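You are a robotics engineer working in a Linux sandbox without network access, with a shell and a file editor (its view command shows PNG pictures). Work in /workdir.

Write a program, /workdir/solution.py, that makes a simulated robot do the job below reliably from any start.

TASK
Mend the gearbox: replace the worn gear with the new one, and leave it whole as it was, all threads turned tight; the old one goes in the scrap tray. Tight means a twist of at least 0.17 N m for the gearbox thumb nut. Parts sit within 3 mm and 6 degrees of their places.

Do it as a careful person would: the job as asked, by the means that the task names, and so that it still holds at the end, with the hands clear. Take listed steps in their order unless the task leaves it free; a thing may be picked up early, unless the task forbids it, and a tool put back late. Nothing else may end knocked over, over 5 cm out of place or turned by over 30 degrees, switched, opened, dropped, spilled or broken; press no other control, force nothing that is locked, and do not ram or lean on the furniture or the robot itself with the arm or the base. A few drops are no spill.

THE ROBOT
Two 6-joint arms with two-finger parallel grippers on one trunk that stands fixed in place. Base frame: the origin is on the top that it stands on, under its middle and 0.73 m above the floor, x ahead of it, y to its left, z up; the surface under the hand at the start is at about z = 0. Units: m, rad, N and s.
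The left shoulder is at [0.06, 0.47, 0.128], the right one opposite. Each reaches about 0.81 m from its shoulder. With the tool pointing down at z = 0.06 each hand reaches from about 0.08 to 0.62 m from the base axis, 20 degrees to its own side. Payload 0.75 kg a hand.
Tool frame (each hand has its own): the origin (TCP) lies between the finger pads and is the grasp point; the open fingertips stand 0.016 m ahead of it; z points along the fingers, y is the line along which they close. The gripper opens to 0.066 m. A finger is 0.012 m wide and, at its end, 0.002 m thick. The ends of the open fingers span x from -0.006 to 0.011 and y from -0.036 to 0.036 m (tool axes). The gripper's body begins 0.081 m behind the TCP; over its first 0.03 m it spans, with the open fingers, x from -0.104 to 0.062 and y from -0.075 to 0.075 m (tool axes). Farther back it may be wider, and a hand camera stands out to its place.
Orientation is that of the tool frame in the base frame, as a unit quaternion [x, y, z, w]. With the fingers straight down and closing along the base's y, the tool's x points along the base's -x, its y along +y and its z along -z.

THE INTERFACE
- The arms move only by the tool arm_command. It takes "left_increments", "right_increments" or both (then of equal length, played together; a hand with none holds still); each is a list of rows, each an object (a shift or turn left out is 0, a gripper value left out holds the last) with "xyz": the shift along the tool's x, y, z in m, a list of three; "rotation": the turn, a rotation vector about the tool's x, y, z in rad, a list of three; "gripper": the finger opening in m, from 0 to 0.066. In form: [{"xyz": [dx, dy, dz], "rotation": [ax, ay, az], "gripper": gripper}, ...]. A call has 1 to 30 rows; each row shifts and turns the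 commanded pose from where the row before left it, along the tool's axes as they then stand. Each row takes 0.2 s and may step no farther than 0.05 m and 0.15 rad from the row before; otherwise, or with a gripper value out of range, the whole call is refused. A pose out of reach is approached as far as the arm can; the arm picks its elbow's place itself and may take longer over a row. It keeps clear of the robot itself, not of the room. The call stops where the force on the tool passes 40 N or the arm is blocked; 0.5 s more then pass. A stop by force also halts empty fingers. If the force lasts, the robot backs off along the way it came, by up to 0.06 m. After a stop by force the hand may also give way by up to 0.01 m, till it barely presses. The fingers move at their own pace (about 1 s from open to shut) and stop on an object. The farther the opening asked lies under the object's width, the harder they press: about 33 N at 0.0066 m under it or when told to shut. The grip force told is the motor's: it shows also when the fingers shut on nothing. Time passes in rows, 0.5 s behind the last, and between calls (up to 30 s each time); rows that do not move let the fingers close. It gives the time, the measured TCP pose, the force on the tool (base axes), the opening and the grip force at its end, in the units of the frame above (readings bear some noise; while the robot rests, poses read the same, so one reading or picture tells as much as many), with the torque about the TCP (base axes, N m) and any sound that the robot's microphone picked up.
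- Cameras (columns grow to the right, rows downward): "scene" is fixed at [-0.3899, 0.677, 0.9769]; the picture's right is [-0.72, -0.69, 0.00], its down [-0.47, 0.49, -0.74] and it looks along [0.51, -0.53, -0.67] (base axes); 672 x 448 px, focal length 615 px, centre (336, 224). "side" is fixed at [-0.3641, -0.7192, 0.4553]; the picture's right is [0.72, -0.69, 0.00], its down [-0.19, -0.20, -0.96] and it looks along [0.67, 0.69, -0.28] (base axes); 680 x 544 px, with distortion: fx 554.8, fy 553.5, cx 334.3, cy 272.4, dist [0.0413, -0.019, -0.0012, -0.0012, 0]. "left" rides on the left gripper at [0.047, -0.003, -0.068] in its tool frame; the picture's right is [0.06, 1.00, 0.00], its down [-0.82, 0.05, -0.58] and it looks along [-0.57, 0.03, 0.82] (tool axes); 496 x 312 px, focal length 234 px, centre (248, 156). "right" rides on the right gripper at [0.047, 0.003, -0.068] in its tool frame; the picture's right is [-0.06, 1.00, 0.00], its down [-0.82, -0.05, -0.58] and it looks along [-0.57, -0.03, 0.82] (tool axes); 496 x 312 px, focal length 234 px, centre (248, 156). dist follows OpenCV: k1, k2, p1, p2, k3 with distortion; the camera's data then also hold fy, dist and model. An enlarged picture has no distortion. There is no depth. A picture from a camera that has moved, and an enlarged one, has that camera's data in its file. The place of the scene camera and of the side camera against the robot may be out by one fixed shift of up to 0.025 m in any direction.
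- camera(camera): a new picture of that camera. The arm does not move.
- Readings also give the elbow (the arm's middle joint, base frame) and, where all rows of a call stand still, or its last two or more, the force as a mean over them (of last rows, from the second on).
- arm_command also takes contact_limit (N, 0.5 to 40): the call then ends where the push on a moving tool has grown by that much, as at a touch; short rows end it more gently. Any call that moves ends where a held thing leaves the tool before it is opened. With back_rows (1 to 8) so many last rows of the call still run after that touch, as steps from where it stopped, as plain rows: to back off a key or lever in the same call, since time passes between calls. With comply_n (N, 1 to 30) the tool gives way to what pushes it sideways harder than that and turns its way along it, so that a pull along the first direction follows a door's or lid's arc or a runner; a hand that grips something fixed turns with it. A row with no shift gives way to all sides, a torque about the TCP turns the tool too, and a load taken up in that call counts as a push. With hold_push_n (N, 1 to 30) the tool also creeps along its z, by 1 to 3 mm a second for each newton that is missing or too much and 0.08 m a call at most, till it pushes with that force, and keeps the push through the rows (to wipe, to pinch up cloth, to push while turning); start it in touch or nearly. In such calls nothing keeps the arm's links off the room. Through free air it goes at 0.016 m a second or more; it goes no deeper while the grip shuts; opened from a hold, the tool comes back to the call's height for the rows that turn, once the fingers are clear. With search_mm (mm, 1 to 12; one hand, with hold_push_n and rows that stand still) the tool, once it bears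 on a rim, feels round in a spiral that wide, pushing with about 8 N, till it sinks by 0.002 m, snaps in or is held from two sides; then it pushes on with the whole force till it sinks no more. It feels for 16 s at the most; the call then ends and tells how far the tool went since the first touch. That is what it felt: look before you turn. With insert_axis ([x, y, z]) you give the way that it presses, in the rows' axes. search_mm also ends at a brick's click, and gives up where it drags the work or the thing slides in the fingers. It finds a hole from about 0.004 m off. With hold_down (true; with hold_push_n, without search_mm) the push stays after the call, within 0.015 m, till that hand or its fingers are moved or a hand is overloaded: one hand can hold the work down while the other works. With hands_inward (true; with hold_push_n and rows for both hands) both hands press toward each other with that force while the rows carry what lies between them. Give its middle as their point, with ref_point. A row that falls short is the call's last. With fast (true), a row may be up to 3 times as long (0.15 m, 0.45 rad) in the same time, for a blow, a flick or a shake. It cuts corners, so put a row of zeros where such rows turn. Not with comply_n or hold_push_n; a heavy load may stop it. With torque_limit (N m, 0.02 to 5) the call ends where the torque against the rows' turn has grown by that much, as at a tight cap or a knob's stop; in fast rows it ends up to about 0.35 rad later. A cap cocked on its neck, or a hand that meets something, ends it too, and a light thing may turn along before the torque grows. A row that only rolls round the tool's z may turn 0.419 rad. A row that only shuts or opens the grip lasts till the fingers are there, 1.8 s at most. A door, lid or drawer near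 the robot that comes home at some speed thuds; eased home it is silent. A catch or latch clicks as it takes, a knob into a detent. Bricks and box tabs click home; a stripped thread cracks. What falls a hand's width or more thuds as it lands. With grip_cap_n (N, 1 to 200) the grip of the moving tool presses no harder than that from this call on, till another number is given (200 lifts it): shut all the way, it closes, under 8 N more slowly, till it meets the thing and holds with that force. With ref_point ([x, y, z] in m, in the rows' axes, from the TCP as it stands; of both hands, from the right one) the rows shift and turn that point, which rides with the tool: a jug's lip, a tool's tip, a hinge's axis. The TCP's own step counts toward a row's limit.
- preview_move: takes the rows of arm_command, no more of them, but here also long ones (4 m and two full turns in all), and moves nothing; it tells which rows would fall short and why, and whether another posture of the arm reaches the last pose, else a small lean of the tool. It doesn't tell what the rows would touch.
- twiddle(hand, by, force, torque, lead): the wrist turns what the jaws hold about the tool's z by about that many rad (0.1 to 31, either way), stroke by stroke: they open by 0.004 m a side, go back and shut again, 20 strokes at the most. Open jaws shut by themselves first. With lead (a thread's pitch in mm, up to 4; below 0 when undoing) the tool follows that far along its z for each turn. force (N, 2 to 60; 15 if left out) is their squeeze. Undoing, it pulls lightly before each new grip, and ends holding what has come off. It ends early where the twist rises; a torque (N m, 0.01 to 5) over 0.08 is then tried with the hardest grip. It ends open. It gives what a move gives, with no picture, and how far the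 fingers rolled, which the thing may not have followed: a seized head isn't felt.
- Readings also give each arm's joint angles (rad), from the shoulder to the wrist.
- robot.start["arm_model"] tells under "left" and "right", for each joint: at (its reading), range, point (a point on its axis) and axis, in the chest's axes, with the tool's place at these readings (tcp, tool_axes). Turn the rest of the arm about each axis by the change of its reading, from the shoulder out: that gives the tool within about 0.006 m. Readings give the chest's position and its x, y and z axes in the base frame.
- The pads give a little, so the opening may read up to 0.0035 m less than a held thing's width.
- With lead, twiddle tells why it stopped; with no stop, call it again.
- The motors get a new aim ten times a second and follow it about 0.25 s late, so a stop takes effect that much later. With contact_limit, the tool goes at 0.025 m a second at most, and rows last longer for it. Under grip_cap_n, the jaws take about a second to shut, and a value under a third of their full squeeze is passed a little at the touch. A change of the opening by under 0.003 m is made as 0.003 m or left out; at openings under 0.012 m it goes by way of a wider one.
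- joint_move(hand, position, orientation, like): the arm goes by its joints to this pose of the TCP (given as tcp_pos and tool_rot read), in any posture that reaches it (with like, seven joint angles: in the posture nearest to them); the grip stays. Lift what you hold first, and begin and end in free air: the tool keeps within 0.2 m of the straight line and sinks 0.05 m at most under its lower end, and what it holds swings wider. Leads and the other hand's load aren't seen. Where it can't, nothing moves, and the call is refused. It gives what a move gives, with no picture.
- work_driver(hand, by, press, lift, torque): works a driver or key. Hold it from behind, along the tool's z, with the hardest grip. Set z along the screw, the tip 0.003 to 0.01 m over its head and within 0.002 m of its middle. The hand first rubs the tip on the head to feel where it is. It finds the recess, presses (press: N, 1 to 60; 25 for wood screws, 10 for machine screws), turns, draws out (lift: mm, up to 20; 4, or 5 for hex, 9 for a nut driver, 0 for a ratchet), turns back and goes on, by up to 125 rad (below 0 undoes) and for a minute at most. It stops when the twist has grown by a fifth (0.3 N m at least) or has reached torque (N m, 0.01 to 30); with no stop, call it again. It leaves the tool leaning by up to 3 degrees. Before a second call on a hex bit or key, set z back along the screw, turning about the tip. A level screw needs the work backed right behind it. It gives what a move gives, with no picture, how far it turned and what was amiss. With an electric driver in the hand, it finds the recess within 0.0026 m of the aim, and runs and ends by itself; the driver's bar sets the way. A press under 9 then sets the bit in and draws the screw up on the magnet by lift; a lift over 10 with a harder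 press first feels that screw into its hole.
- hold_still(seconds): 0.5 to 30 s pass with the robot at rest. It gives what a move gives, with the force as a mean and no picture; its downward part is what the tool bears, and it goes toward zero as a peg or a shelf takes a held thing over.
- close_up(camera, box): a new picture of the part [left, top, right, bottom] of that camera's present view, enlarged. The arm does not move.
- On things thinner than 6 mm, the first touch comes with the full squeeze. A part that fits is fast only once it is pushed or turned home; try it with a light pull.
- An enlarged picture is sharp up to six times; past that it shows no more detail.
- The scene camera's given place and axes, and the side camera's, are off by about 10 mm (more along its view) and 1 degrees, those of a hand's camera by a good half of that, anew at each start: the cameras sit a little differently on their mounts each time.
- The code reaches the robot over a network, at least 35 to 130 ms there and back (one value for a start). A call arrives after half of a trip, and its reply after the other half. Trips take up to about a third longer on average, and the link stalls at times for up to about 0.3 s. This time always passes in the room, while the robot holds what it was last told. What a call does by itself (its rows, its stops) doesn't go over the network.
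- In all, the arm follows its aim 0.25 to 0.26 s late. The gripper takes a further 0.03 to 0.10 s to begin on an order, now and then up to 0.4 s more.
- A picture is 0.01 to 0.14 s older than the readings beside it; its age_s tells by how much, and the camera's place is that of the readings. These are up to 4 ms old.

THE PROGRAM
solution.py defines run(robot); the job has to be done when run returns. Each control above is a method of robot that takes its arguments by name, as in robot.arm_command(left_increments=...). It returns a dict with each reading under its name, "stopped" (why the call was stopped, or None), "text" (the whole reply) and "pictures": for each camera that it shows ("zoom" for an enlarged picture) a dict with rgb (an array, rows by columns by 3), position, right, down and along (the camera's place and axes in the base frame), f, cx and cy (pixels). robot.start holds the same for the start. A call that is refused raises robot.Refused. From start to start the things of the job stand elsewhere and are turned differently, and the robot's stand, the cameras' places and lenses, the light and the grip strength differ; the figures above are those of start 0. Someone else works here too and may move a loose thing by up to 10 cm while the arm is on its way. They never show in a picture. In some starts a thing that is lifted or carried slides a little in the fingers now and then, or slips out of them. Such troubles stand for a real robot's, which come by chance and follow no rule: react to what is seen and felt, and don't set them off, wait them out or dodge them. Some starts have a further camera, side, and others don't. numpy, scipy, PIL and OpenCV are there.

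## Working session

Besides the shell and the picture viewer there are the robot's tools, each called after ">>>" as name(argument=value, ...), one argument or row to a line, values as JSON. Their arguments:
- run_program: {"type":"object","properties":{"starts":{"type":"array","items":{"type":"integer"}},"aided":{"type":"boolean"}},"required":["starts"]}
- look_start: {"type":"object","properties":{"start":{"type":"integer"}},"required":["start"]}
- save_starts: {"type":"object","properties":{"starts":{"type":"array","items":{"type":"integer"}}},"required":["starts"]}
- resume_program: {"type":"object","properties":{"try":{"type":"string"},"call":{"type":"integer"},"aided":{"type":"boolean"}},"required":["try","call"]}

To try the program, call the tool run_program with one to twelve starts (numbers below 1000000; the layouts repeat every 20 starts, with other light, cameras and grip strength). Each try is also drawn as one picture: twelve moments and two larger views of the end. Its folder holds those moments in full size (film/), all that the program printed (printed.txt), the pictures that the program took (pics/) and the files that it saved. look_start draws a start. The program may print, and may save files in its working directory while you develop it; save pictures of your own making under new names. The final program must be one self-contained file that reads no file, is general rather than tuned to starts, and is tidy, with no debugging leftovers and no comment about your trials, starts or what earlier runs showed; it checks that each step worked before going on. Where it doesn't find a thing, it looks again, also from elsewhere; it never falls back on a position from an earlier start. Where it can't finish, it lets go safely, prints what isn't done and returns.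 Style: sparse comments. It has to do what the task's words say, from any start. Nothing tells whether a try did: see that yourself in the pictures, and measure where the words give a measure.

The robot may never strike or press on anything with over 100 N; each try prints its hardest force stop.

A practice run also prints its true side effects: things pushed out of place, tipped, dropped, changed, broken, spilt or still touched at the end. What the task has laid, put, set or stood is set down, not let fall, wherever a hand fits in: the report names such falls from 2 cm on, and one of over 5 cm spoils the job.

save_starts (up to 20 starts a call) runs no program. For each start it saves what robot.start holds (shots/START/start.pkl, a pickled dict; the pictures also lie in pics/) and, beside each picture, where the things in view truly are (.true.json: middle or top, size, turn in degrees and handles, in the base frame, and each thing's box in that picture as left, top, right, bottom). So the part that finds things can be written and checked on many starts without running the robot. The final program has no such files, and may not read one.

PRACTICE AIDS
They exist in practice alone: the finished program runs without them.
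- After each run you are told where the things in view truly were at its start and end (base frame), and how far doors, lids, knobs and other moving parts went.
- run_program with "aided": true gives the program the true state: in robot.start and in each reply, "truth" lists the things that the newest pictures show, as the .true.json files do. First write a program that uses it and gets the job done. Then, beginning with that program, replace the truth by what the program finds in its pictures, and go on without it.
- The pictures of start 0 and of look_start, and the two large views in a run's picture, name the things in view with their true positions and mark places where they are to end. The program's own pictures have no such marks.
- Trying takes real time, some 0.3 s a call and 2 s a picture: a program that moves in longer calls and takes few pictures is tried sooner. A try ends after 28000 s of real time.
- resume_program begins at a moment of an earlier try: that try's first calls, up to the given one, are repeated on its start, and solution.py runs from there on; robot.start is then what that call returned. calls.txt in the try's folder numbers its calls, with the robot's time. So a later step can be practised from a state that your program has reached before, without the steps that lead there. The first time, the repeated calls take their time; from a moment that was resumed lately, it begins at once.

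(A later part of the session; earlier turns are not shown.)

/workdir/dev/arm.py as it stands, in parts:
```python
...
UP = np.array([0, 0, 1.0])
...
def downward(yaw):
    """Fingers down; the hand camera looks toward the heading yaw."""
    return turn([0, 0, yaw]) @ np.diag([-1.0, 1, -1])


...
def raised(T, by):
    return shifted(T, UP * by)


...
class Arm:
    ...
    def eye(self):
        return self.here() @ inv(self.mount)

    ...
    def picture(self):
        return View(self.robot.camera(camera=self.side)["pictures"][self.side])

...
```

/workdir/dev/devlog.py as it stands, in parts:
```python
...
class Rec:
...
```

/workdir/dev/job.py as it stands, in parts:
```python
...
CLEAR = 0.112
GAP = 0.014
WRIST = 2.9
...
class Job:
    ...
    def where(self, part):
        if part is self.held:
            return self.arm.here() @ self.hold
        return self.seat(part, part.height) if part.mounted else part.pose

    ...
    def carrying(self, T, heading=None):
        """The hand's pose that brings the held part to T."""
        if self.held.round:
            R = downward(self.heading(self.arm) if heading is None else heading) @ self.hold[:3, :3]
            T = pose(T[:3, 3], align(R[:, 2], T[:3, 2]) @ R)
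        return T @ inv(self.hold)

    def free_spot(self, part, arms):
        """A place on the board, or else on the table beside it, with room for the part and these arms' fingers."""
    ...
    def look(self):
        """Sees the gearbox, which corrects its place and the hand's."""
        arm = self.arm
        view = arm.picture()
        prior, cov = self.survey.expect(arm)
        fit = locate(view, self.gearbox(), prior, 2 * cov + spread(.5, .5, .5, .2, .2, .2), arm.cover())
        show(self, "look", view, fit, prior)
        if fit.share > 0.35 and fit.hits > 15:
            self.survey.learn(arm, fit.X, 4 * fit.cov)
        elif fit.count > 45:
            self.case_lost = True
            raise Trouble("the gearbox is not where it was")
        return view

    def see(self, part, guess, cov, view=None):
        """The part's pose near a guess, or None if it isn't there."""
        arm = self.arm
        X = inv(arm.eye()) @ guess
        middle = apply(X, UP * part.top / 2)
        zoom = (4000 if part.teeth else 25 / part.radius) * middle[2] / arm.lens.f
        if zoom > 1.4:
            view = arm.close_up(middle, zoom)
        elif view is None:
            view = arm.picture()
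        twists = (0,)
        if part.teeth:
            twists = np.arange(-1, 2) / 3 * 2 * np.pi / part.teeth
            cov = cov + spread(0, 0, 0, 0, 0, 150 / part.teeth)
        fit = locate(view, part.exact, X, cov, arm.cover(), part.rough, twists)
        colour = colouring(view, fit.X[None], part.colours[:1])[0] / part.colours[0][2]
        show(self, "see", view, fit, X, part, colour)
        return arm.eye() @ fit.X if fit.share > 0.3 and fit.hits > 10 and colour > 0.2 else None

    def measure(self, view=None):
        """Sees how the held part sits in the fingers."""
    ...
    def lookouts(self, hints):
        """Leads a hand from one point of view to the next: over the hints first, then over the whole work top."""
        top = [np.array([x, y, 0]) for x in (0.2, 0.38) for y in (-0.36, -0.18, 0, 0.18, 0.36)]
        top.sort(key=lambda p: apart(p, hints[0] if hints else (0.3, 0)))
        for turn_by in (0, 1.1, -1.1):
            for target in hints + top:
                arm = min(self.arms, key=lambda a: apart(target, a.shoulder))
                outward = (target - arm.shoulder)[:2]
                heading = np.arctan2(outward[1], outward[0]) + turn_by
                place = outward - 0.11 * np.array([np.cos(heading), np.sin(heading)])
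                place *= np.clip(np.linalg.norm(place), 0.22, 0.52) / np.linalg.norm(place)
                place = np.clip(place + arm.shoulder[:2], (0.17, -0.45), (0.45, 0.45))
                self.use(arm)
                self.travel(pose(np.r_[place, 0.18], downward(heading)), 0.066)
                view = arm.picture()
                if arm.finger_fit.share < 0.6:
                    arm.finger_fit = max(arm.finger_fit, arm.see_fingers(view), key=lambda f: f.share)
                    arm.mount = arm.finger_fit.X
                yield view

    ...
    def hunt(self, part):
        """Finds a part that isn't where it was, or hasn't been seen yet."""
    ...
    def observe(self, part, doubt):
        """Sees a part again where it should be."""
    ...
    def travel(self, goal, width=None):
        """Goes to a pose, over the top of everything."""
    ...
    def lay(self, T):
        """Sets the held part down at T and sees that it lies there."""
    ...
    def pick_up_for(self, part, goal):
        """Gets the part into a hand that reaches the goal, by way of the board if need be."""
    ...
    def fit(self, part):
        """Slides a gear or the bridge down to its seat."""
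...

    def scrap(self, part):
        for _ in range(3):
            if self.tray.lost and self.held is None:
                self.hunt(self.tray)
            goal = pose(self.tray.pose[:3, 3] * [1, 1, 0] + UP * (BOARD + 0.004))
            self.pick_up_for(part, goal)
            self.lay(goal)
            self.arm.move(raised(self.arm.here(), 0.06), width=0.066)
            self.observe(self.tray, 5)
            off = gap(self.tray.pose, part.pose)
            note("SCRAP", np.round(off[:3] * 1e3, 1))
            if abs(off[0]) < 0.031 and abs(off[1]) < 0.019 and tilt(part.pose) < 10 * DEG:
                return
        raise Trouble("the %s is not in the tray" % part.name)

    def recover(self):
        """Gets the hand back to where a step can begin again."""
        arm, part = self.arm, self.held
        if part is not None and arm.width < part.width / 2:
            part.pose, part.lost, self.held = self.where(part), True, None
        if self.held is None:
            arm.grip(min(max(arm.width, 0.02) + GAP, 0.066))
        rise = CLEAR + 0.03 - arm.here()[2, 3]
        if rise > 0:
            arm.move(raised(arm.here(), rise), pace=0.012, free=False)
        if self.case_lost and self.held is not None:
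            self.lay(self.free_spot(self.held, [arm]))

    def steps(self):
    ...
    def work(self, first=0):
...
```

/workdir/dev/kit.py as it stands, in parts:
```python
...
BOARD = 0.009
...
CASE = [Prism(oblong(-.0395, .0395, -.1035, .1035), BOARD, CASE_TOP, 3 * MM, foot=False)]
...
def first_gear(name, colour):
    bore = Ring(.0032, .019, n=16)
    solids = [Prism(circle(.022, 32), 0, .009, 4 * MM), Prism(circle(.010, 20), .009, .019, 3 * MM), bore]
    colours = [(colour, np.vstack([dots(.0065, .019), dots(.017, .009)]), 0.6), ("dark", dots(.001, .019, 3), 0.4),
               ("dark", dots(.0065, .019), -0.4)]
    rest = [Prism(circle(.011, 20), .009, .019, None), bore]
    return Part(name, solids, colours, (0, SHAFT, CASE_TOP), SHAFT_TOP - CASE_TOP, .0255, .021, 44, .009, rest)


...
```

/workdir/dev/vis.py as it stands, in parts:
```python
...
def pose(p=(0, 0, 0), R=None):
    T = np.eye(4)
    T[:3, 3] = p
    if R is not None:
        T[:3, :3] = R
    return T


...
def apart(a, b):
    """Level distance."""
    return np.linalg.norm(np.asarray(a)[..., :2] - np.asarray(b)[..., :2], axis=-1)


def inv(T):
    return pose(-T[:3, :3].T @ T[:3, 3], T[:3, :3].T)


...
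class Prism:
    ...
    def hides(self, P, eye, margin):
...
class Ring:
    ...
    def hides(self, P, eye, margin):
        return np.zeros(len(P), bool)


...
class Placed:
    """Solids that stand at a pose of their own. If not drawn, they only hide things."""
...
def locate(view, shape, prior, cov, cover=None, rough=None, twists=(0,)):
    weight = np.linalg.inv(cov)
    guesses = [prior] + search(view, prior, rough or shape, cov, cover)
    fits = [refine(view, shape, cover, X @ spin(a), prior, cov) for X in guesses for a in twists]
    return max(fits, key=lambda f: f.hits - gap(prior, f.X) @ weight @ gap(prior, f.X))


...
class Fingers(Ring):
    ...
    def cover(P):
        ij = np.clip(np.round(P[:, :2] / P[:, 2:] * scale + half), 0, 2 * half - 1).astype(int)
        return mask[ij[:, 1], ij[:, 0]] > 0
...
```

View /workdir/view/m.png

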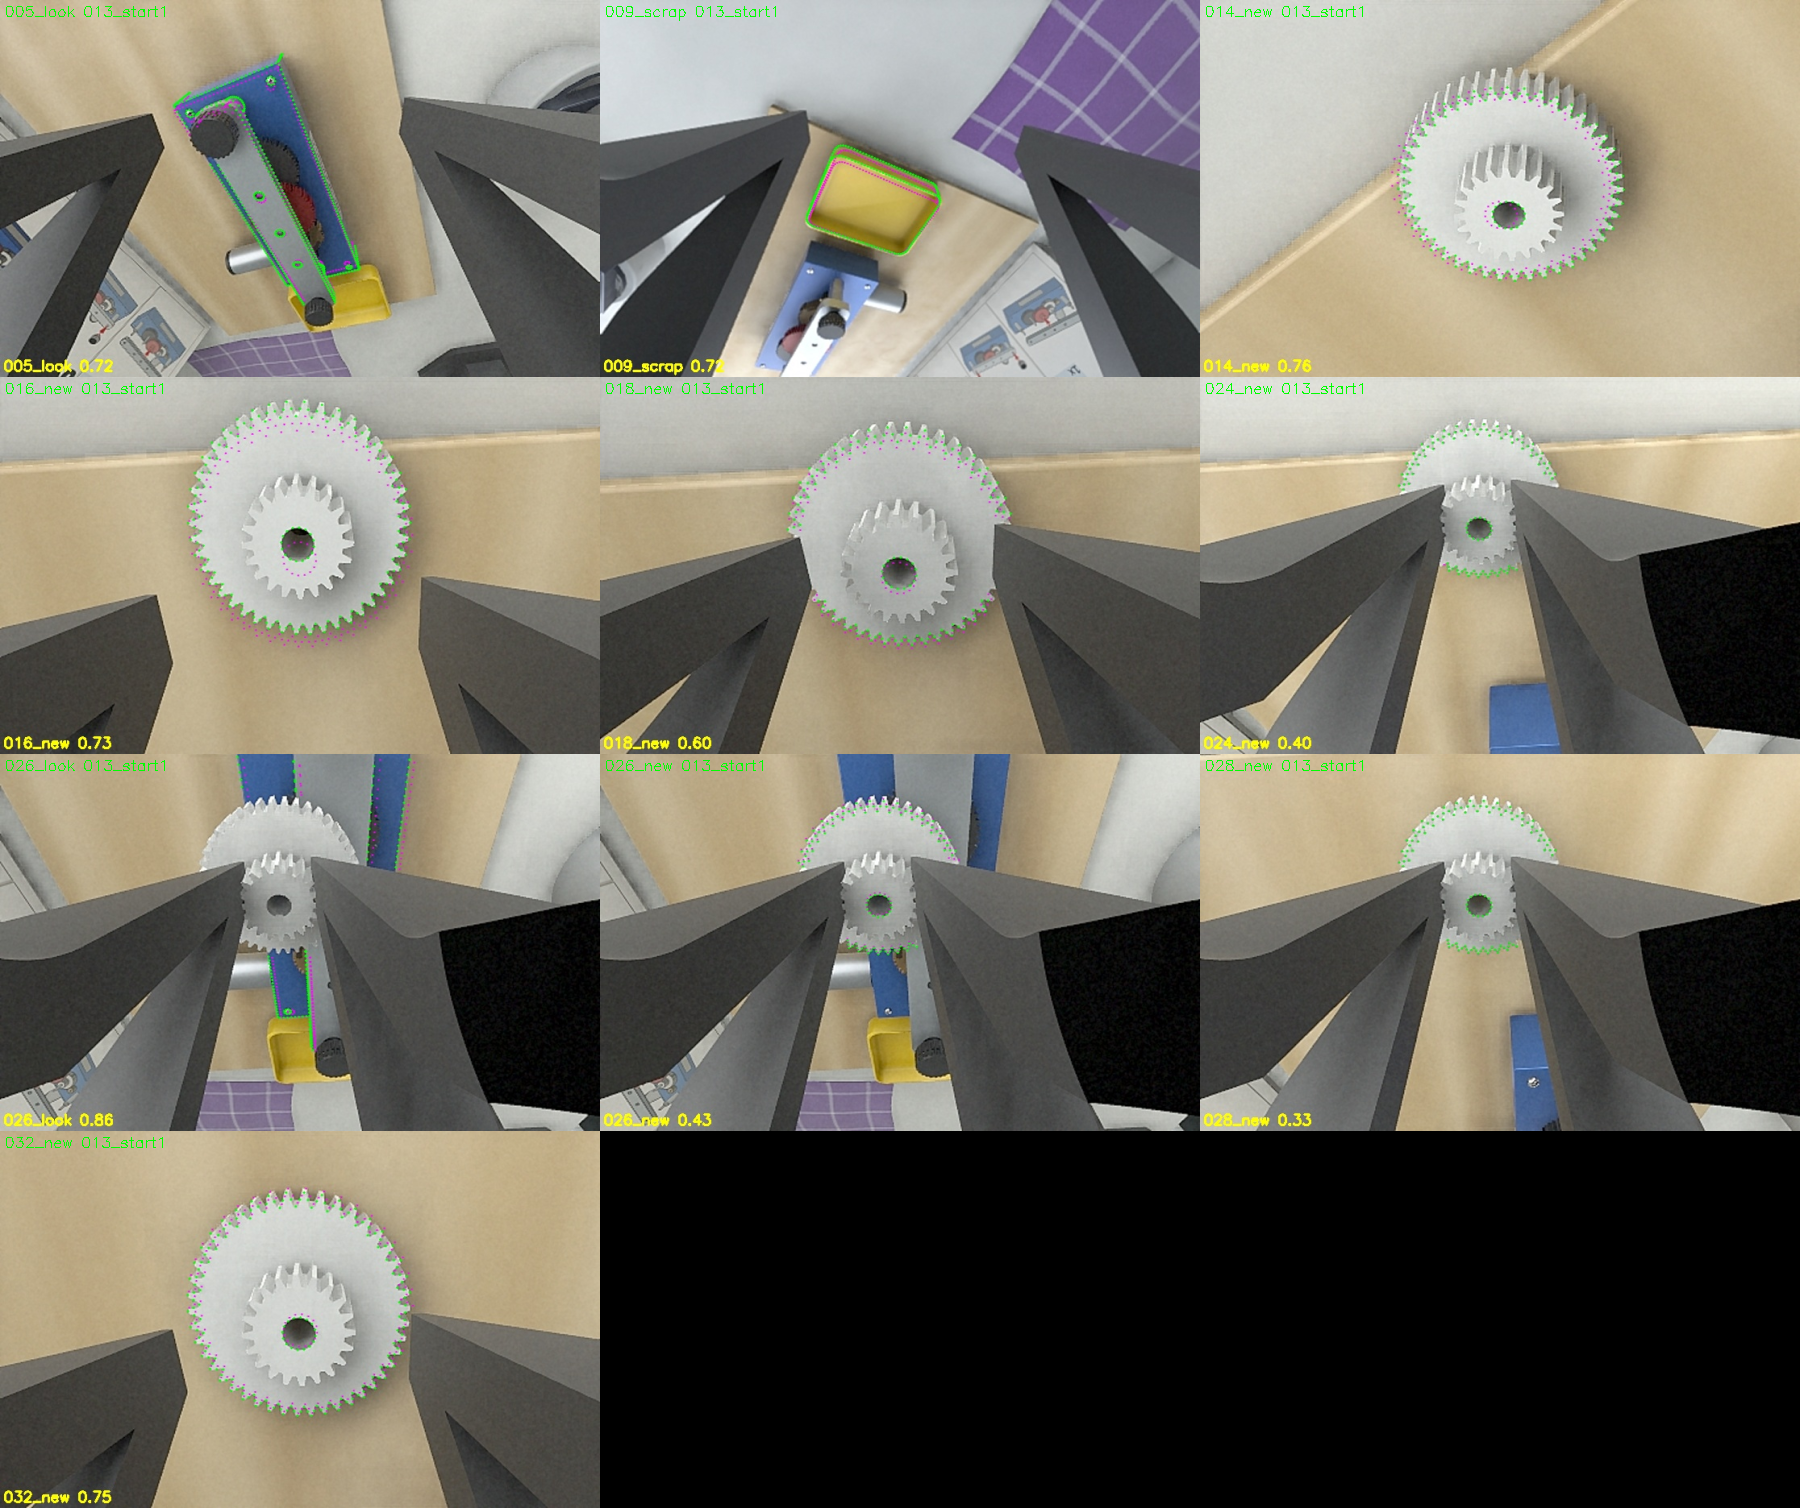

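```bash
cd /workdir && python3 - <<'E'
import re
p='dev/job.py'; s=open(p).read()
s=s.replace("""                view = arm.picture()
                if arm.finger_fit.share < 0.6:""","""                view = arm.picture() if self.case_lost else self.look()
                if arm.finger_fit.share < 0.6:""")
s=s.replace("""            goal = pose(self.tray.pose[:3, 3] * [1, 1, 0] + UP * (BOARD + 0.004))
            self.pick_up_for(part, goal)
            self.lay(goal)
""","""            self.pick_up_for(part, self.tray.pose)
            self.travel(self.carrying(raised(self.tray_floor(), 0.11)))
            self.measure(self.look())
            self.observe(self.tray, 5)
            self.lay(self.tray_floor())
""")
s=s.replace("""    def scrap(self, part):
        for _ in range(3):
            if self.tray.lost and self.held is None:
                self.hunt(self.tray)
""","""    def tray_floor(self):
        return pose(self.tray.pose[:3, 3] * [1, 1, 0] + UP * (BOARD + 0.004))

    def scrap(self, part):
        for _ in range(3):
            if self.tray.lost:
                if self.held is not None:
                    self.fit(part)
                self.hunt(self.tray)
""")
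s=s.replace("""        fit = locate(view, part.exact, X, cov, arm.cover(), part.rough, twists)
""","""        fit = locate(view, part.exact, X, cov, self.cover(part), part.rough, twists)
""")
s=s.replace("""    def see(self, part, guess, cov, view=None):""","""    def cover(self, part):
        \"\"\"Tells which points of the camera's frame the fingers, the gearbox or the other parts hide.\"\"\"
        back, fingers = inv(self.arm.eye()), self.arm.cover()
        things = [Placed(back @ self.where(p), p.solids, False) for p in self.parts
                  if p is not part and p is not self.tray and not p.lost and not (p.mounted and part.mounted)]
        if not part.mounted:
            things.append(Placed(back @ self.survey.case, CASE, False))
        if part is self.held or part.mounted:
            return fingers
        return lambda P: np.any([fingers(P)] + [t.hides(P, np.zeros(3), 0) for t in things], 0)

    def see(self, part, guess, cov, view=None):""")
s=s.replace("""        things = [Placed(back @ self.where(p), p.solids, False) for p in self.parts
                  if p is not part and p is not self.tray and not p.lost and not (p.mounted and part.mounted)]
        if not part.mounted:
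            things.append(Placed(back @ self.survey.case, CASE, False))
        if part is self.held or part.mounted:
            return fingers
""","""        if part is self.held or part.mounted:
            return fingers
        things = [Placed(back @ self.survey.case, CASE, False)]
        things += [Placed(back @ self.where(p), p.solids, False) for p in self.parts if p not in (part, self.tray) and not p.lost]
""")
s=s.replace("fit.share > 0.3 and fit.hits > 10 and colour > 0.2","fit.share > (0.22 if part is self.held else 0.3) and fit.hits > 10 and colour > 0.2")
open(p,'w').write(s)
p='dev/kit.py'; s=open(p).read()
s=s.replace(".0255, .021, 44",".0255, .019, 44")
open(p,'w').write(s)
p='dev/job.py'; s=open(p).read()
s=s.replace("GAP = 0.014","GAP = 0.015")
open(p,'w').write(s)
E
cat > solution.py <<'E'
import sys
sys.path.insert(0,'/workdir/dev')
from job import *
from devlog import Rec
def run(robot):
    Job(Rec(robot)).work()
E
cat dev/mock.py; timeout 500 python3 dev/mock.py 1 6 | tail -8
```

```text
"""Kinematic stand-in for logic, reach and clearance checks."""
import sys,pickle,json,os; sys.path.insert(0,'/workdir/dev')
import devlog; devlog.show=lambda *a,**k:None; devlog.checkpoint=lambda j,i,n='':devlog.note('=== STEP',n,j.robot.t)
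import job as JM, arm as AM
from job import *
class Mock:
    Refused=Exception
    def __init__(s,n):
        s.start=pickle.load(open(f'/workdir/shots/{n}/start.pkl','rb')); s.state={k:v for k,v in s.start.items() if k!='pictures'}; s.t=0; s.pics=0; s.calls=0
        s.C={h:pose(s.start[h+'_tcp_pos'],Rotation.from_quat(s.start[h+'_tool_rot']).as_matrix()) for h in('left','right')}
        s.truth={o['name']:o for o in json.load(open(f'/workdir/shots/{n}/pics/000_scene.true.json'))['things']}
        s.q=None; s.worst=[]; s.nut={}; s.minroom=(1,''); s.far=0
    def arm_command(s,torque_limit=None,**k):
        (key,rows),=k.items(); h=key.split('_')[0]; J=s.job; a=[x for x in J.arms if x.side==h][0]; q=a.q.copy(); stop=None; s.calls+=1
        assert 1<=len(rows)<=30
        for r in rows:
            x=np.r_[r.get('xyz',[0,0,0]),r.get('rotation',[0,0,0])].astype(float)
            assert np.linalg.norm(x[:3])<=.05 and np.linalg.norm(x[3:])<=(.419 if not x[:5].any() else .15),x
            s.C[h]=s.C[h]@step(x); q0=q; q=a.chain.solve(s.C[h],q); T=a.chain.forward(q)[0]; e=np.abs(miss(T,s.C[h])).max(); s.t+=.2
            if e>2e-3: s.worst.append((round(s.t),round(e,3),np.round(T[:3,3],3)))
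            s.far=max(s.far,apart(T[:3,3],a.shoulder))
            if 'gripper' in r:
                w=r['gripper']
                if w==0:
                    p=min((p for p in J.parts if p is not J.tray and not p.lost),key=lambda p:np.linalg.norm(apply(J.where(p),UP*p.grip)-T[:3,3])); w=p.width-.001; s.gripped=p
                else: s.gripped=None
                if len(r)==1: s.t+=.6
                s.state[h+'_width']=w
            p=getattr(s,'gripped',None)
            if p in J.nuts and not x[:5].any() and T[2,3]<.108:
                s.nut[p]=s.nut.get(p,0)+(q[5]-q0[5])/6.283*MM; s.nut[p]=min(s.nut[p],THREAD+1e-5)
                if torque_limit and s.nut[p]<0: stop='torque'; break
            if J.survey.case is not None:
                near=min((p for p in J.parts if not p.lost and p is not J.tray),key=lambda p:np.linalg.norm(J.where(p)[:3,3]-T[:3,3]))
                if apart(T[:3,3],J.survey.case[:3,3])>.1 or T[2,3]>.125:
                  if not near.mounted or T[2,3]>.125:
                    kf=J.kept_free; J.kept_free={}; tl=J.tray.lost; J.tray.lost=True
                    d=J.room(apply(T,hand_points(s.state[h+'_width'])),J.held or near); J.kept_free=kf; J.tray.lost=tl
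                    if d<s.minroom[0]: s.minroom=(round(d,4),round(s.t),np.round(T[:3,3],3))
        s.t+=.6
        j=np.zeros(7); j[JOINTS]=q*a.chain.sense
        s.state.update({h+'_tcp_pos':T[:3,3],h+'_tool_rot':Rotation.from_matrix(T[:3,:3]).as_quat(),h+'_joint angles':j,'stopped':stop,'clock':round(s.t,1),h+'_moment':[0,0,-s.nut.get(p,0)/MM*6.283*.5 if p in J.nuts else 0]})
        return dict(s.state)
class MJob(Job):
    def look(s): s.robot.pics+=1
    def see(s,part,guess,cov,view=None):
        s.robot.pics+=view is None and bool(part.teeth or not(s.held is part or part.mounted))
        if part in s.nuts and cov[0,0]<(.5*MM)**2 and cov[2,2]>(2*MM)**2:
            h=s.robot.nut[part]; return s.seat(part,h+(.004 if h>THREAD else 0))
        return guess
    def overview(s): return None
    def find_gearbox(s):
        g=np.array(s.robot.truth['bearing bridge']['centre'])*[1,1,0]; s.survey.case=pose(g)
        next(s.lookouts([g])); s.survey.restart(pose(g)); s.case_lost=False
    def hunt(s,part):
        if part is s.tray: T=s.survey.case@pose((0,.178,.009))
        else: o=s.robot.truth['new gear']; T=pose(np.array(o['centre'])-[0,0,.0095],turn([o['tilt']*DEG,0,0]))
        next(s.lookouts([T[:3,3]])); part.pose,part.lost=T,False
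    def lay(s,T):
        s.robot.laid.append('%s:%s(%d,%d)'%(s.arm.side[0],s.held.name.split()[0],*((inv(s.survey.case)@T)[:2,3]*1e3))); Job.lay(s,T)
AM.PLAY[:]=1e-5
Arm.picture=lambda s:None
if __name__=='__main__':
    os.chdir('/tmp')
    for n in map(int,sys.argv[1:]) if sys.argv[1:] else range(20):
        open('log.txt','w'); r=Mock(n); r.laid=[]; J=r.job=MJob(r); J.work()
        print(n,'t',round(r.t),'calls',r.calls,'pics',r.pics,'far %.3f'%r.far,'room',r.minroom,'short',r.worst[:2],' '.join(r.laid))
The gearbox is mended.
1 t 536 calls 212 pics 74 far 0.518 room (np.float64(0.0211), 191, array([ 0.275, -0.165,  0.024])) short [] l:thumb(110,120) r:thumb(50,-149) r:bridge(110,-79) r:middle(-29,-159) l:worn(0,178)
The gearbox is mended.
6 t 553 calls 221 pics 78 far 0.530 room (np.float64(0.0209), 207, array([ 0.425, -0.163,  0.019])) short [] l:thumb(110,160) r:thumb(40,-149) r:bridge(100,-79) r:middle(-39,-159) r:worn(-159,40) l:worn(0,178)
```

```bash
cd /workdir && python3 - <<'E'
p='dev/job.py'; s=open(p).read()
s=s.replace("""                arm = min(self.arms, key=lambda a: apart(target, a.shoulder))
                outward""","""                arm = self.arm if self.held else min(self.arms, key=lambda a: apart(target, a.shoulder))
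                outward""")
s=s.replace("""downward(heading)), 0.066)""","""downward(heading)), None if self.held else 0.066)""")
s=s.replace("""                if arm.finger_fit.share < 0.6:""","""                if arm.finger_fit.share < 0.6 and not self.held:""")
s=s.replace("""                if self.held is not None:
                    self.fit(part)
                self.hunt(self.tray)""","""                self.hunt(self.tray)""")
s=s.replace("""        if self.case_lost and self.held is not None:
            self.lay(self.free_spot(self.held, [arm]))
""","")
open(p,'w').write(s)
E
```

```text
(no output)
```

>>> run_program(
  starts=[1],
  aided=true,
)

```text
start 1: the program ran to its end; ended at 676 s after 373 calls; force stops 0; side effects: none; picture: runs/014_start1/film.png
truly, at the start (base frame, m): output gear middle [0.225, -0.051, 0.048], turned -90.0 degrees; new gear middle [0.261, -0.226, 0.019], turned 34.0 degrees; middle gear middle [0.225, -0.015, 0.058], turned -90.0 degrees; bearing bridge middle [0.225, -0.015, 0.077], turned -90.0 degrees; gearbox thumb nut middle [0.225, 0.073, 0.089], turned -90.0 degrees; gearbox thumb nut middle [0.225, -0.103, 0.089], turned -90.0 degrees; worn gear middle [0.225, 0.021, 0.053], turned -90.0 degrees; scrap top [0.225, 0.163, 0.013], turned -90.0 degrees; scrap tray middle [0.225, 0.163, 0.02], turned -90.0 degrees; gearbox leaflet middle [0.528, -0.025, 0.133], turned -89.0 degrees; gearbox case middle [0.25, -0.015, 0.049], turned -90.0 degrees; gearbox board middle [0.26, -0.015, 0.005], turned -90.0 degrees; dust cloth middle [0.401, 0.374, 0.001], its own corners [[0.268, 0.51, 0.002], [0.264, 0.25, 0.001], [0.527, 0.243, 0.001], [0.53, 0.503, 0.002]], 100% lying open
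truly, at the end (base frame, m): output gear middle [0.226, -0.053, 0.048], turned -90.0 degrees; new gear middle [0.227, 0.019, 0.053], turned 33.0 degrees; middle gear middle [0.226, -0.017, 0.058], turned -91.0 degrees; bearing bridge middle [0.226, -0.017, 0.077], turned -90.0 degrees; gearbox thumb nut middle [0.226, 0.071, 0.089], turned 41.0 degrees; gearbox thumb nut middle [0.226, -0.105, 0.089], turned 23.0 degrees; worn gear middle [0.224, 0.159, 0.023], turned -91.0 degrees; scrap top [0.225, 0.163, 0.013], turned -90.0 degrees; dust cloth middle [0.401, 0.374, 0.001], its own corners [[0.268, 0.51, 0.002], [0.264, 0.25, 0.001], [0.527, 0.243, 0.001], [0.53, 0.503, 0.002]], 100% lying open; scrap tray middle [0.225, 0.163, 0.02], turned -90.0 degrees; gearbox leaflet middle [0.528, -0.025, 0.133], turned -89.0 degrees
Trying again: the thumb nut is not where it was
The gearbox is mended.
```

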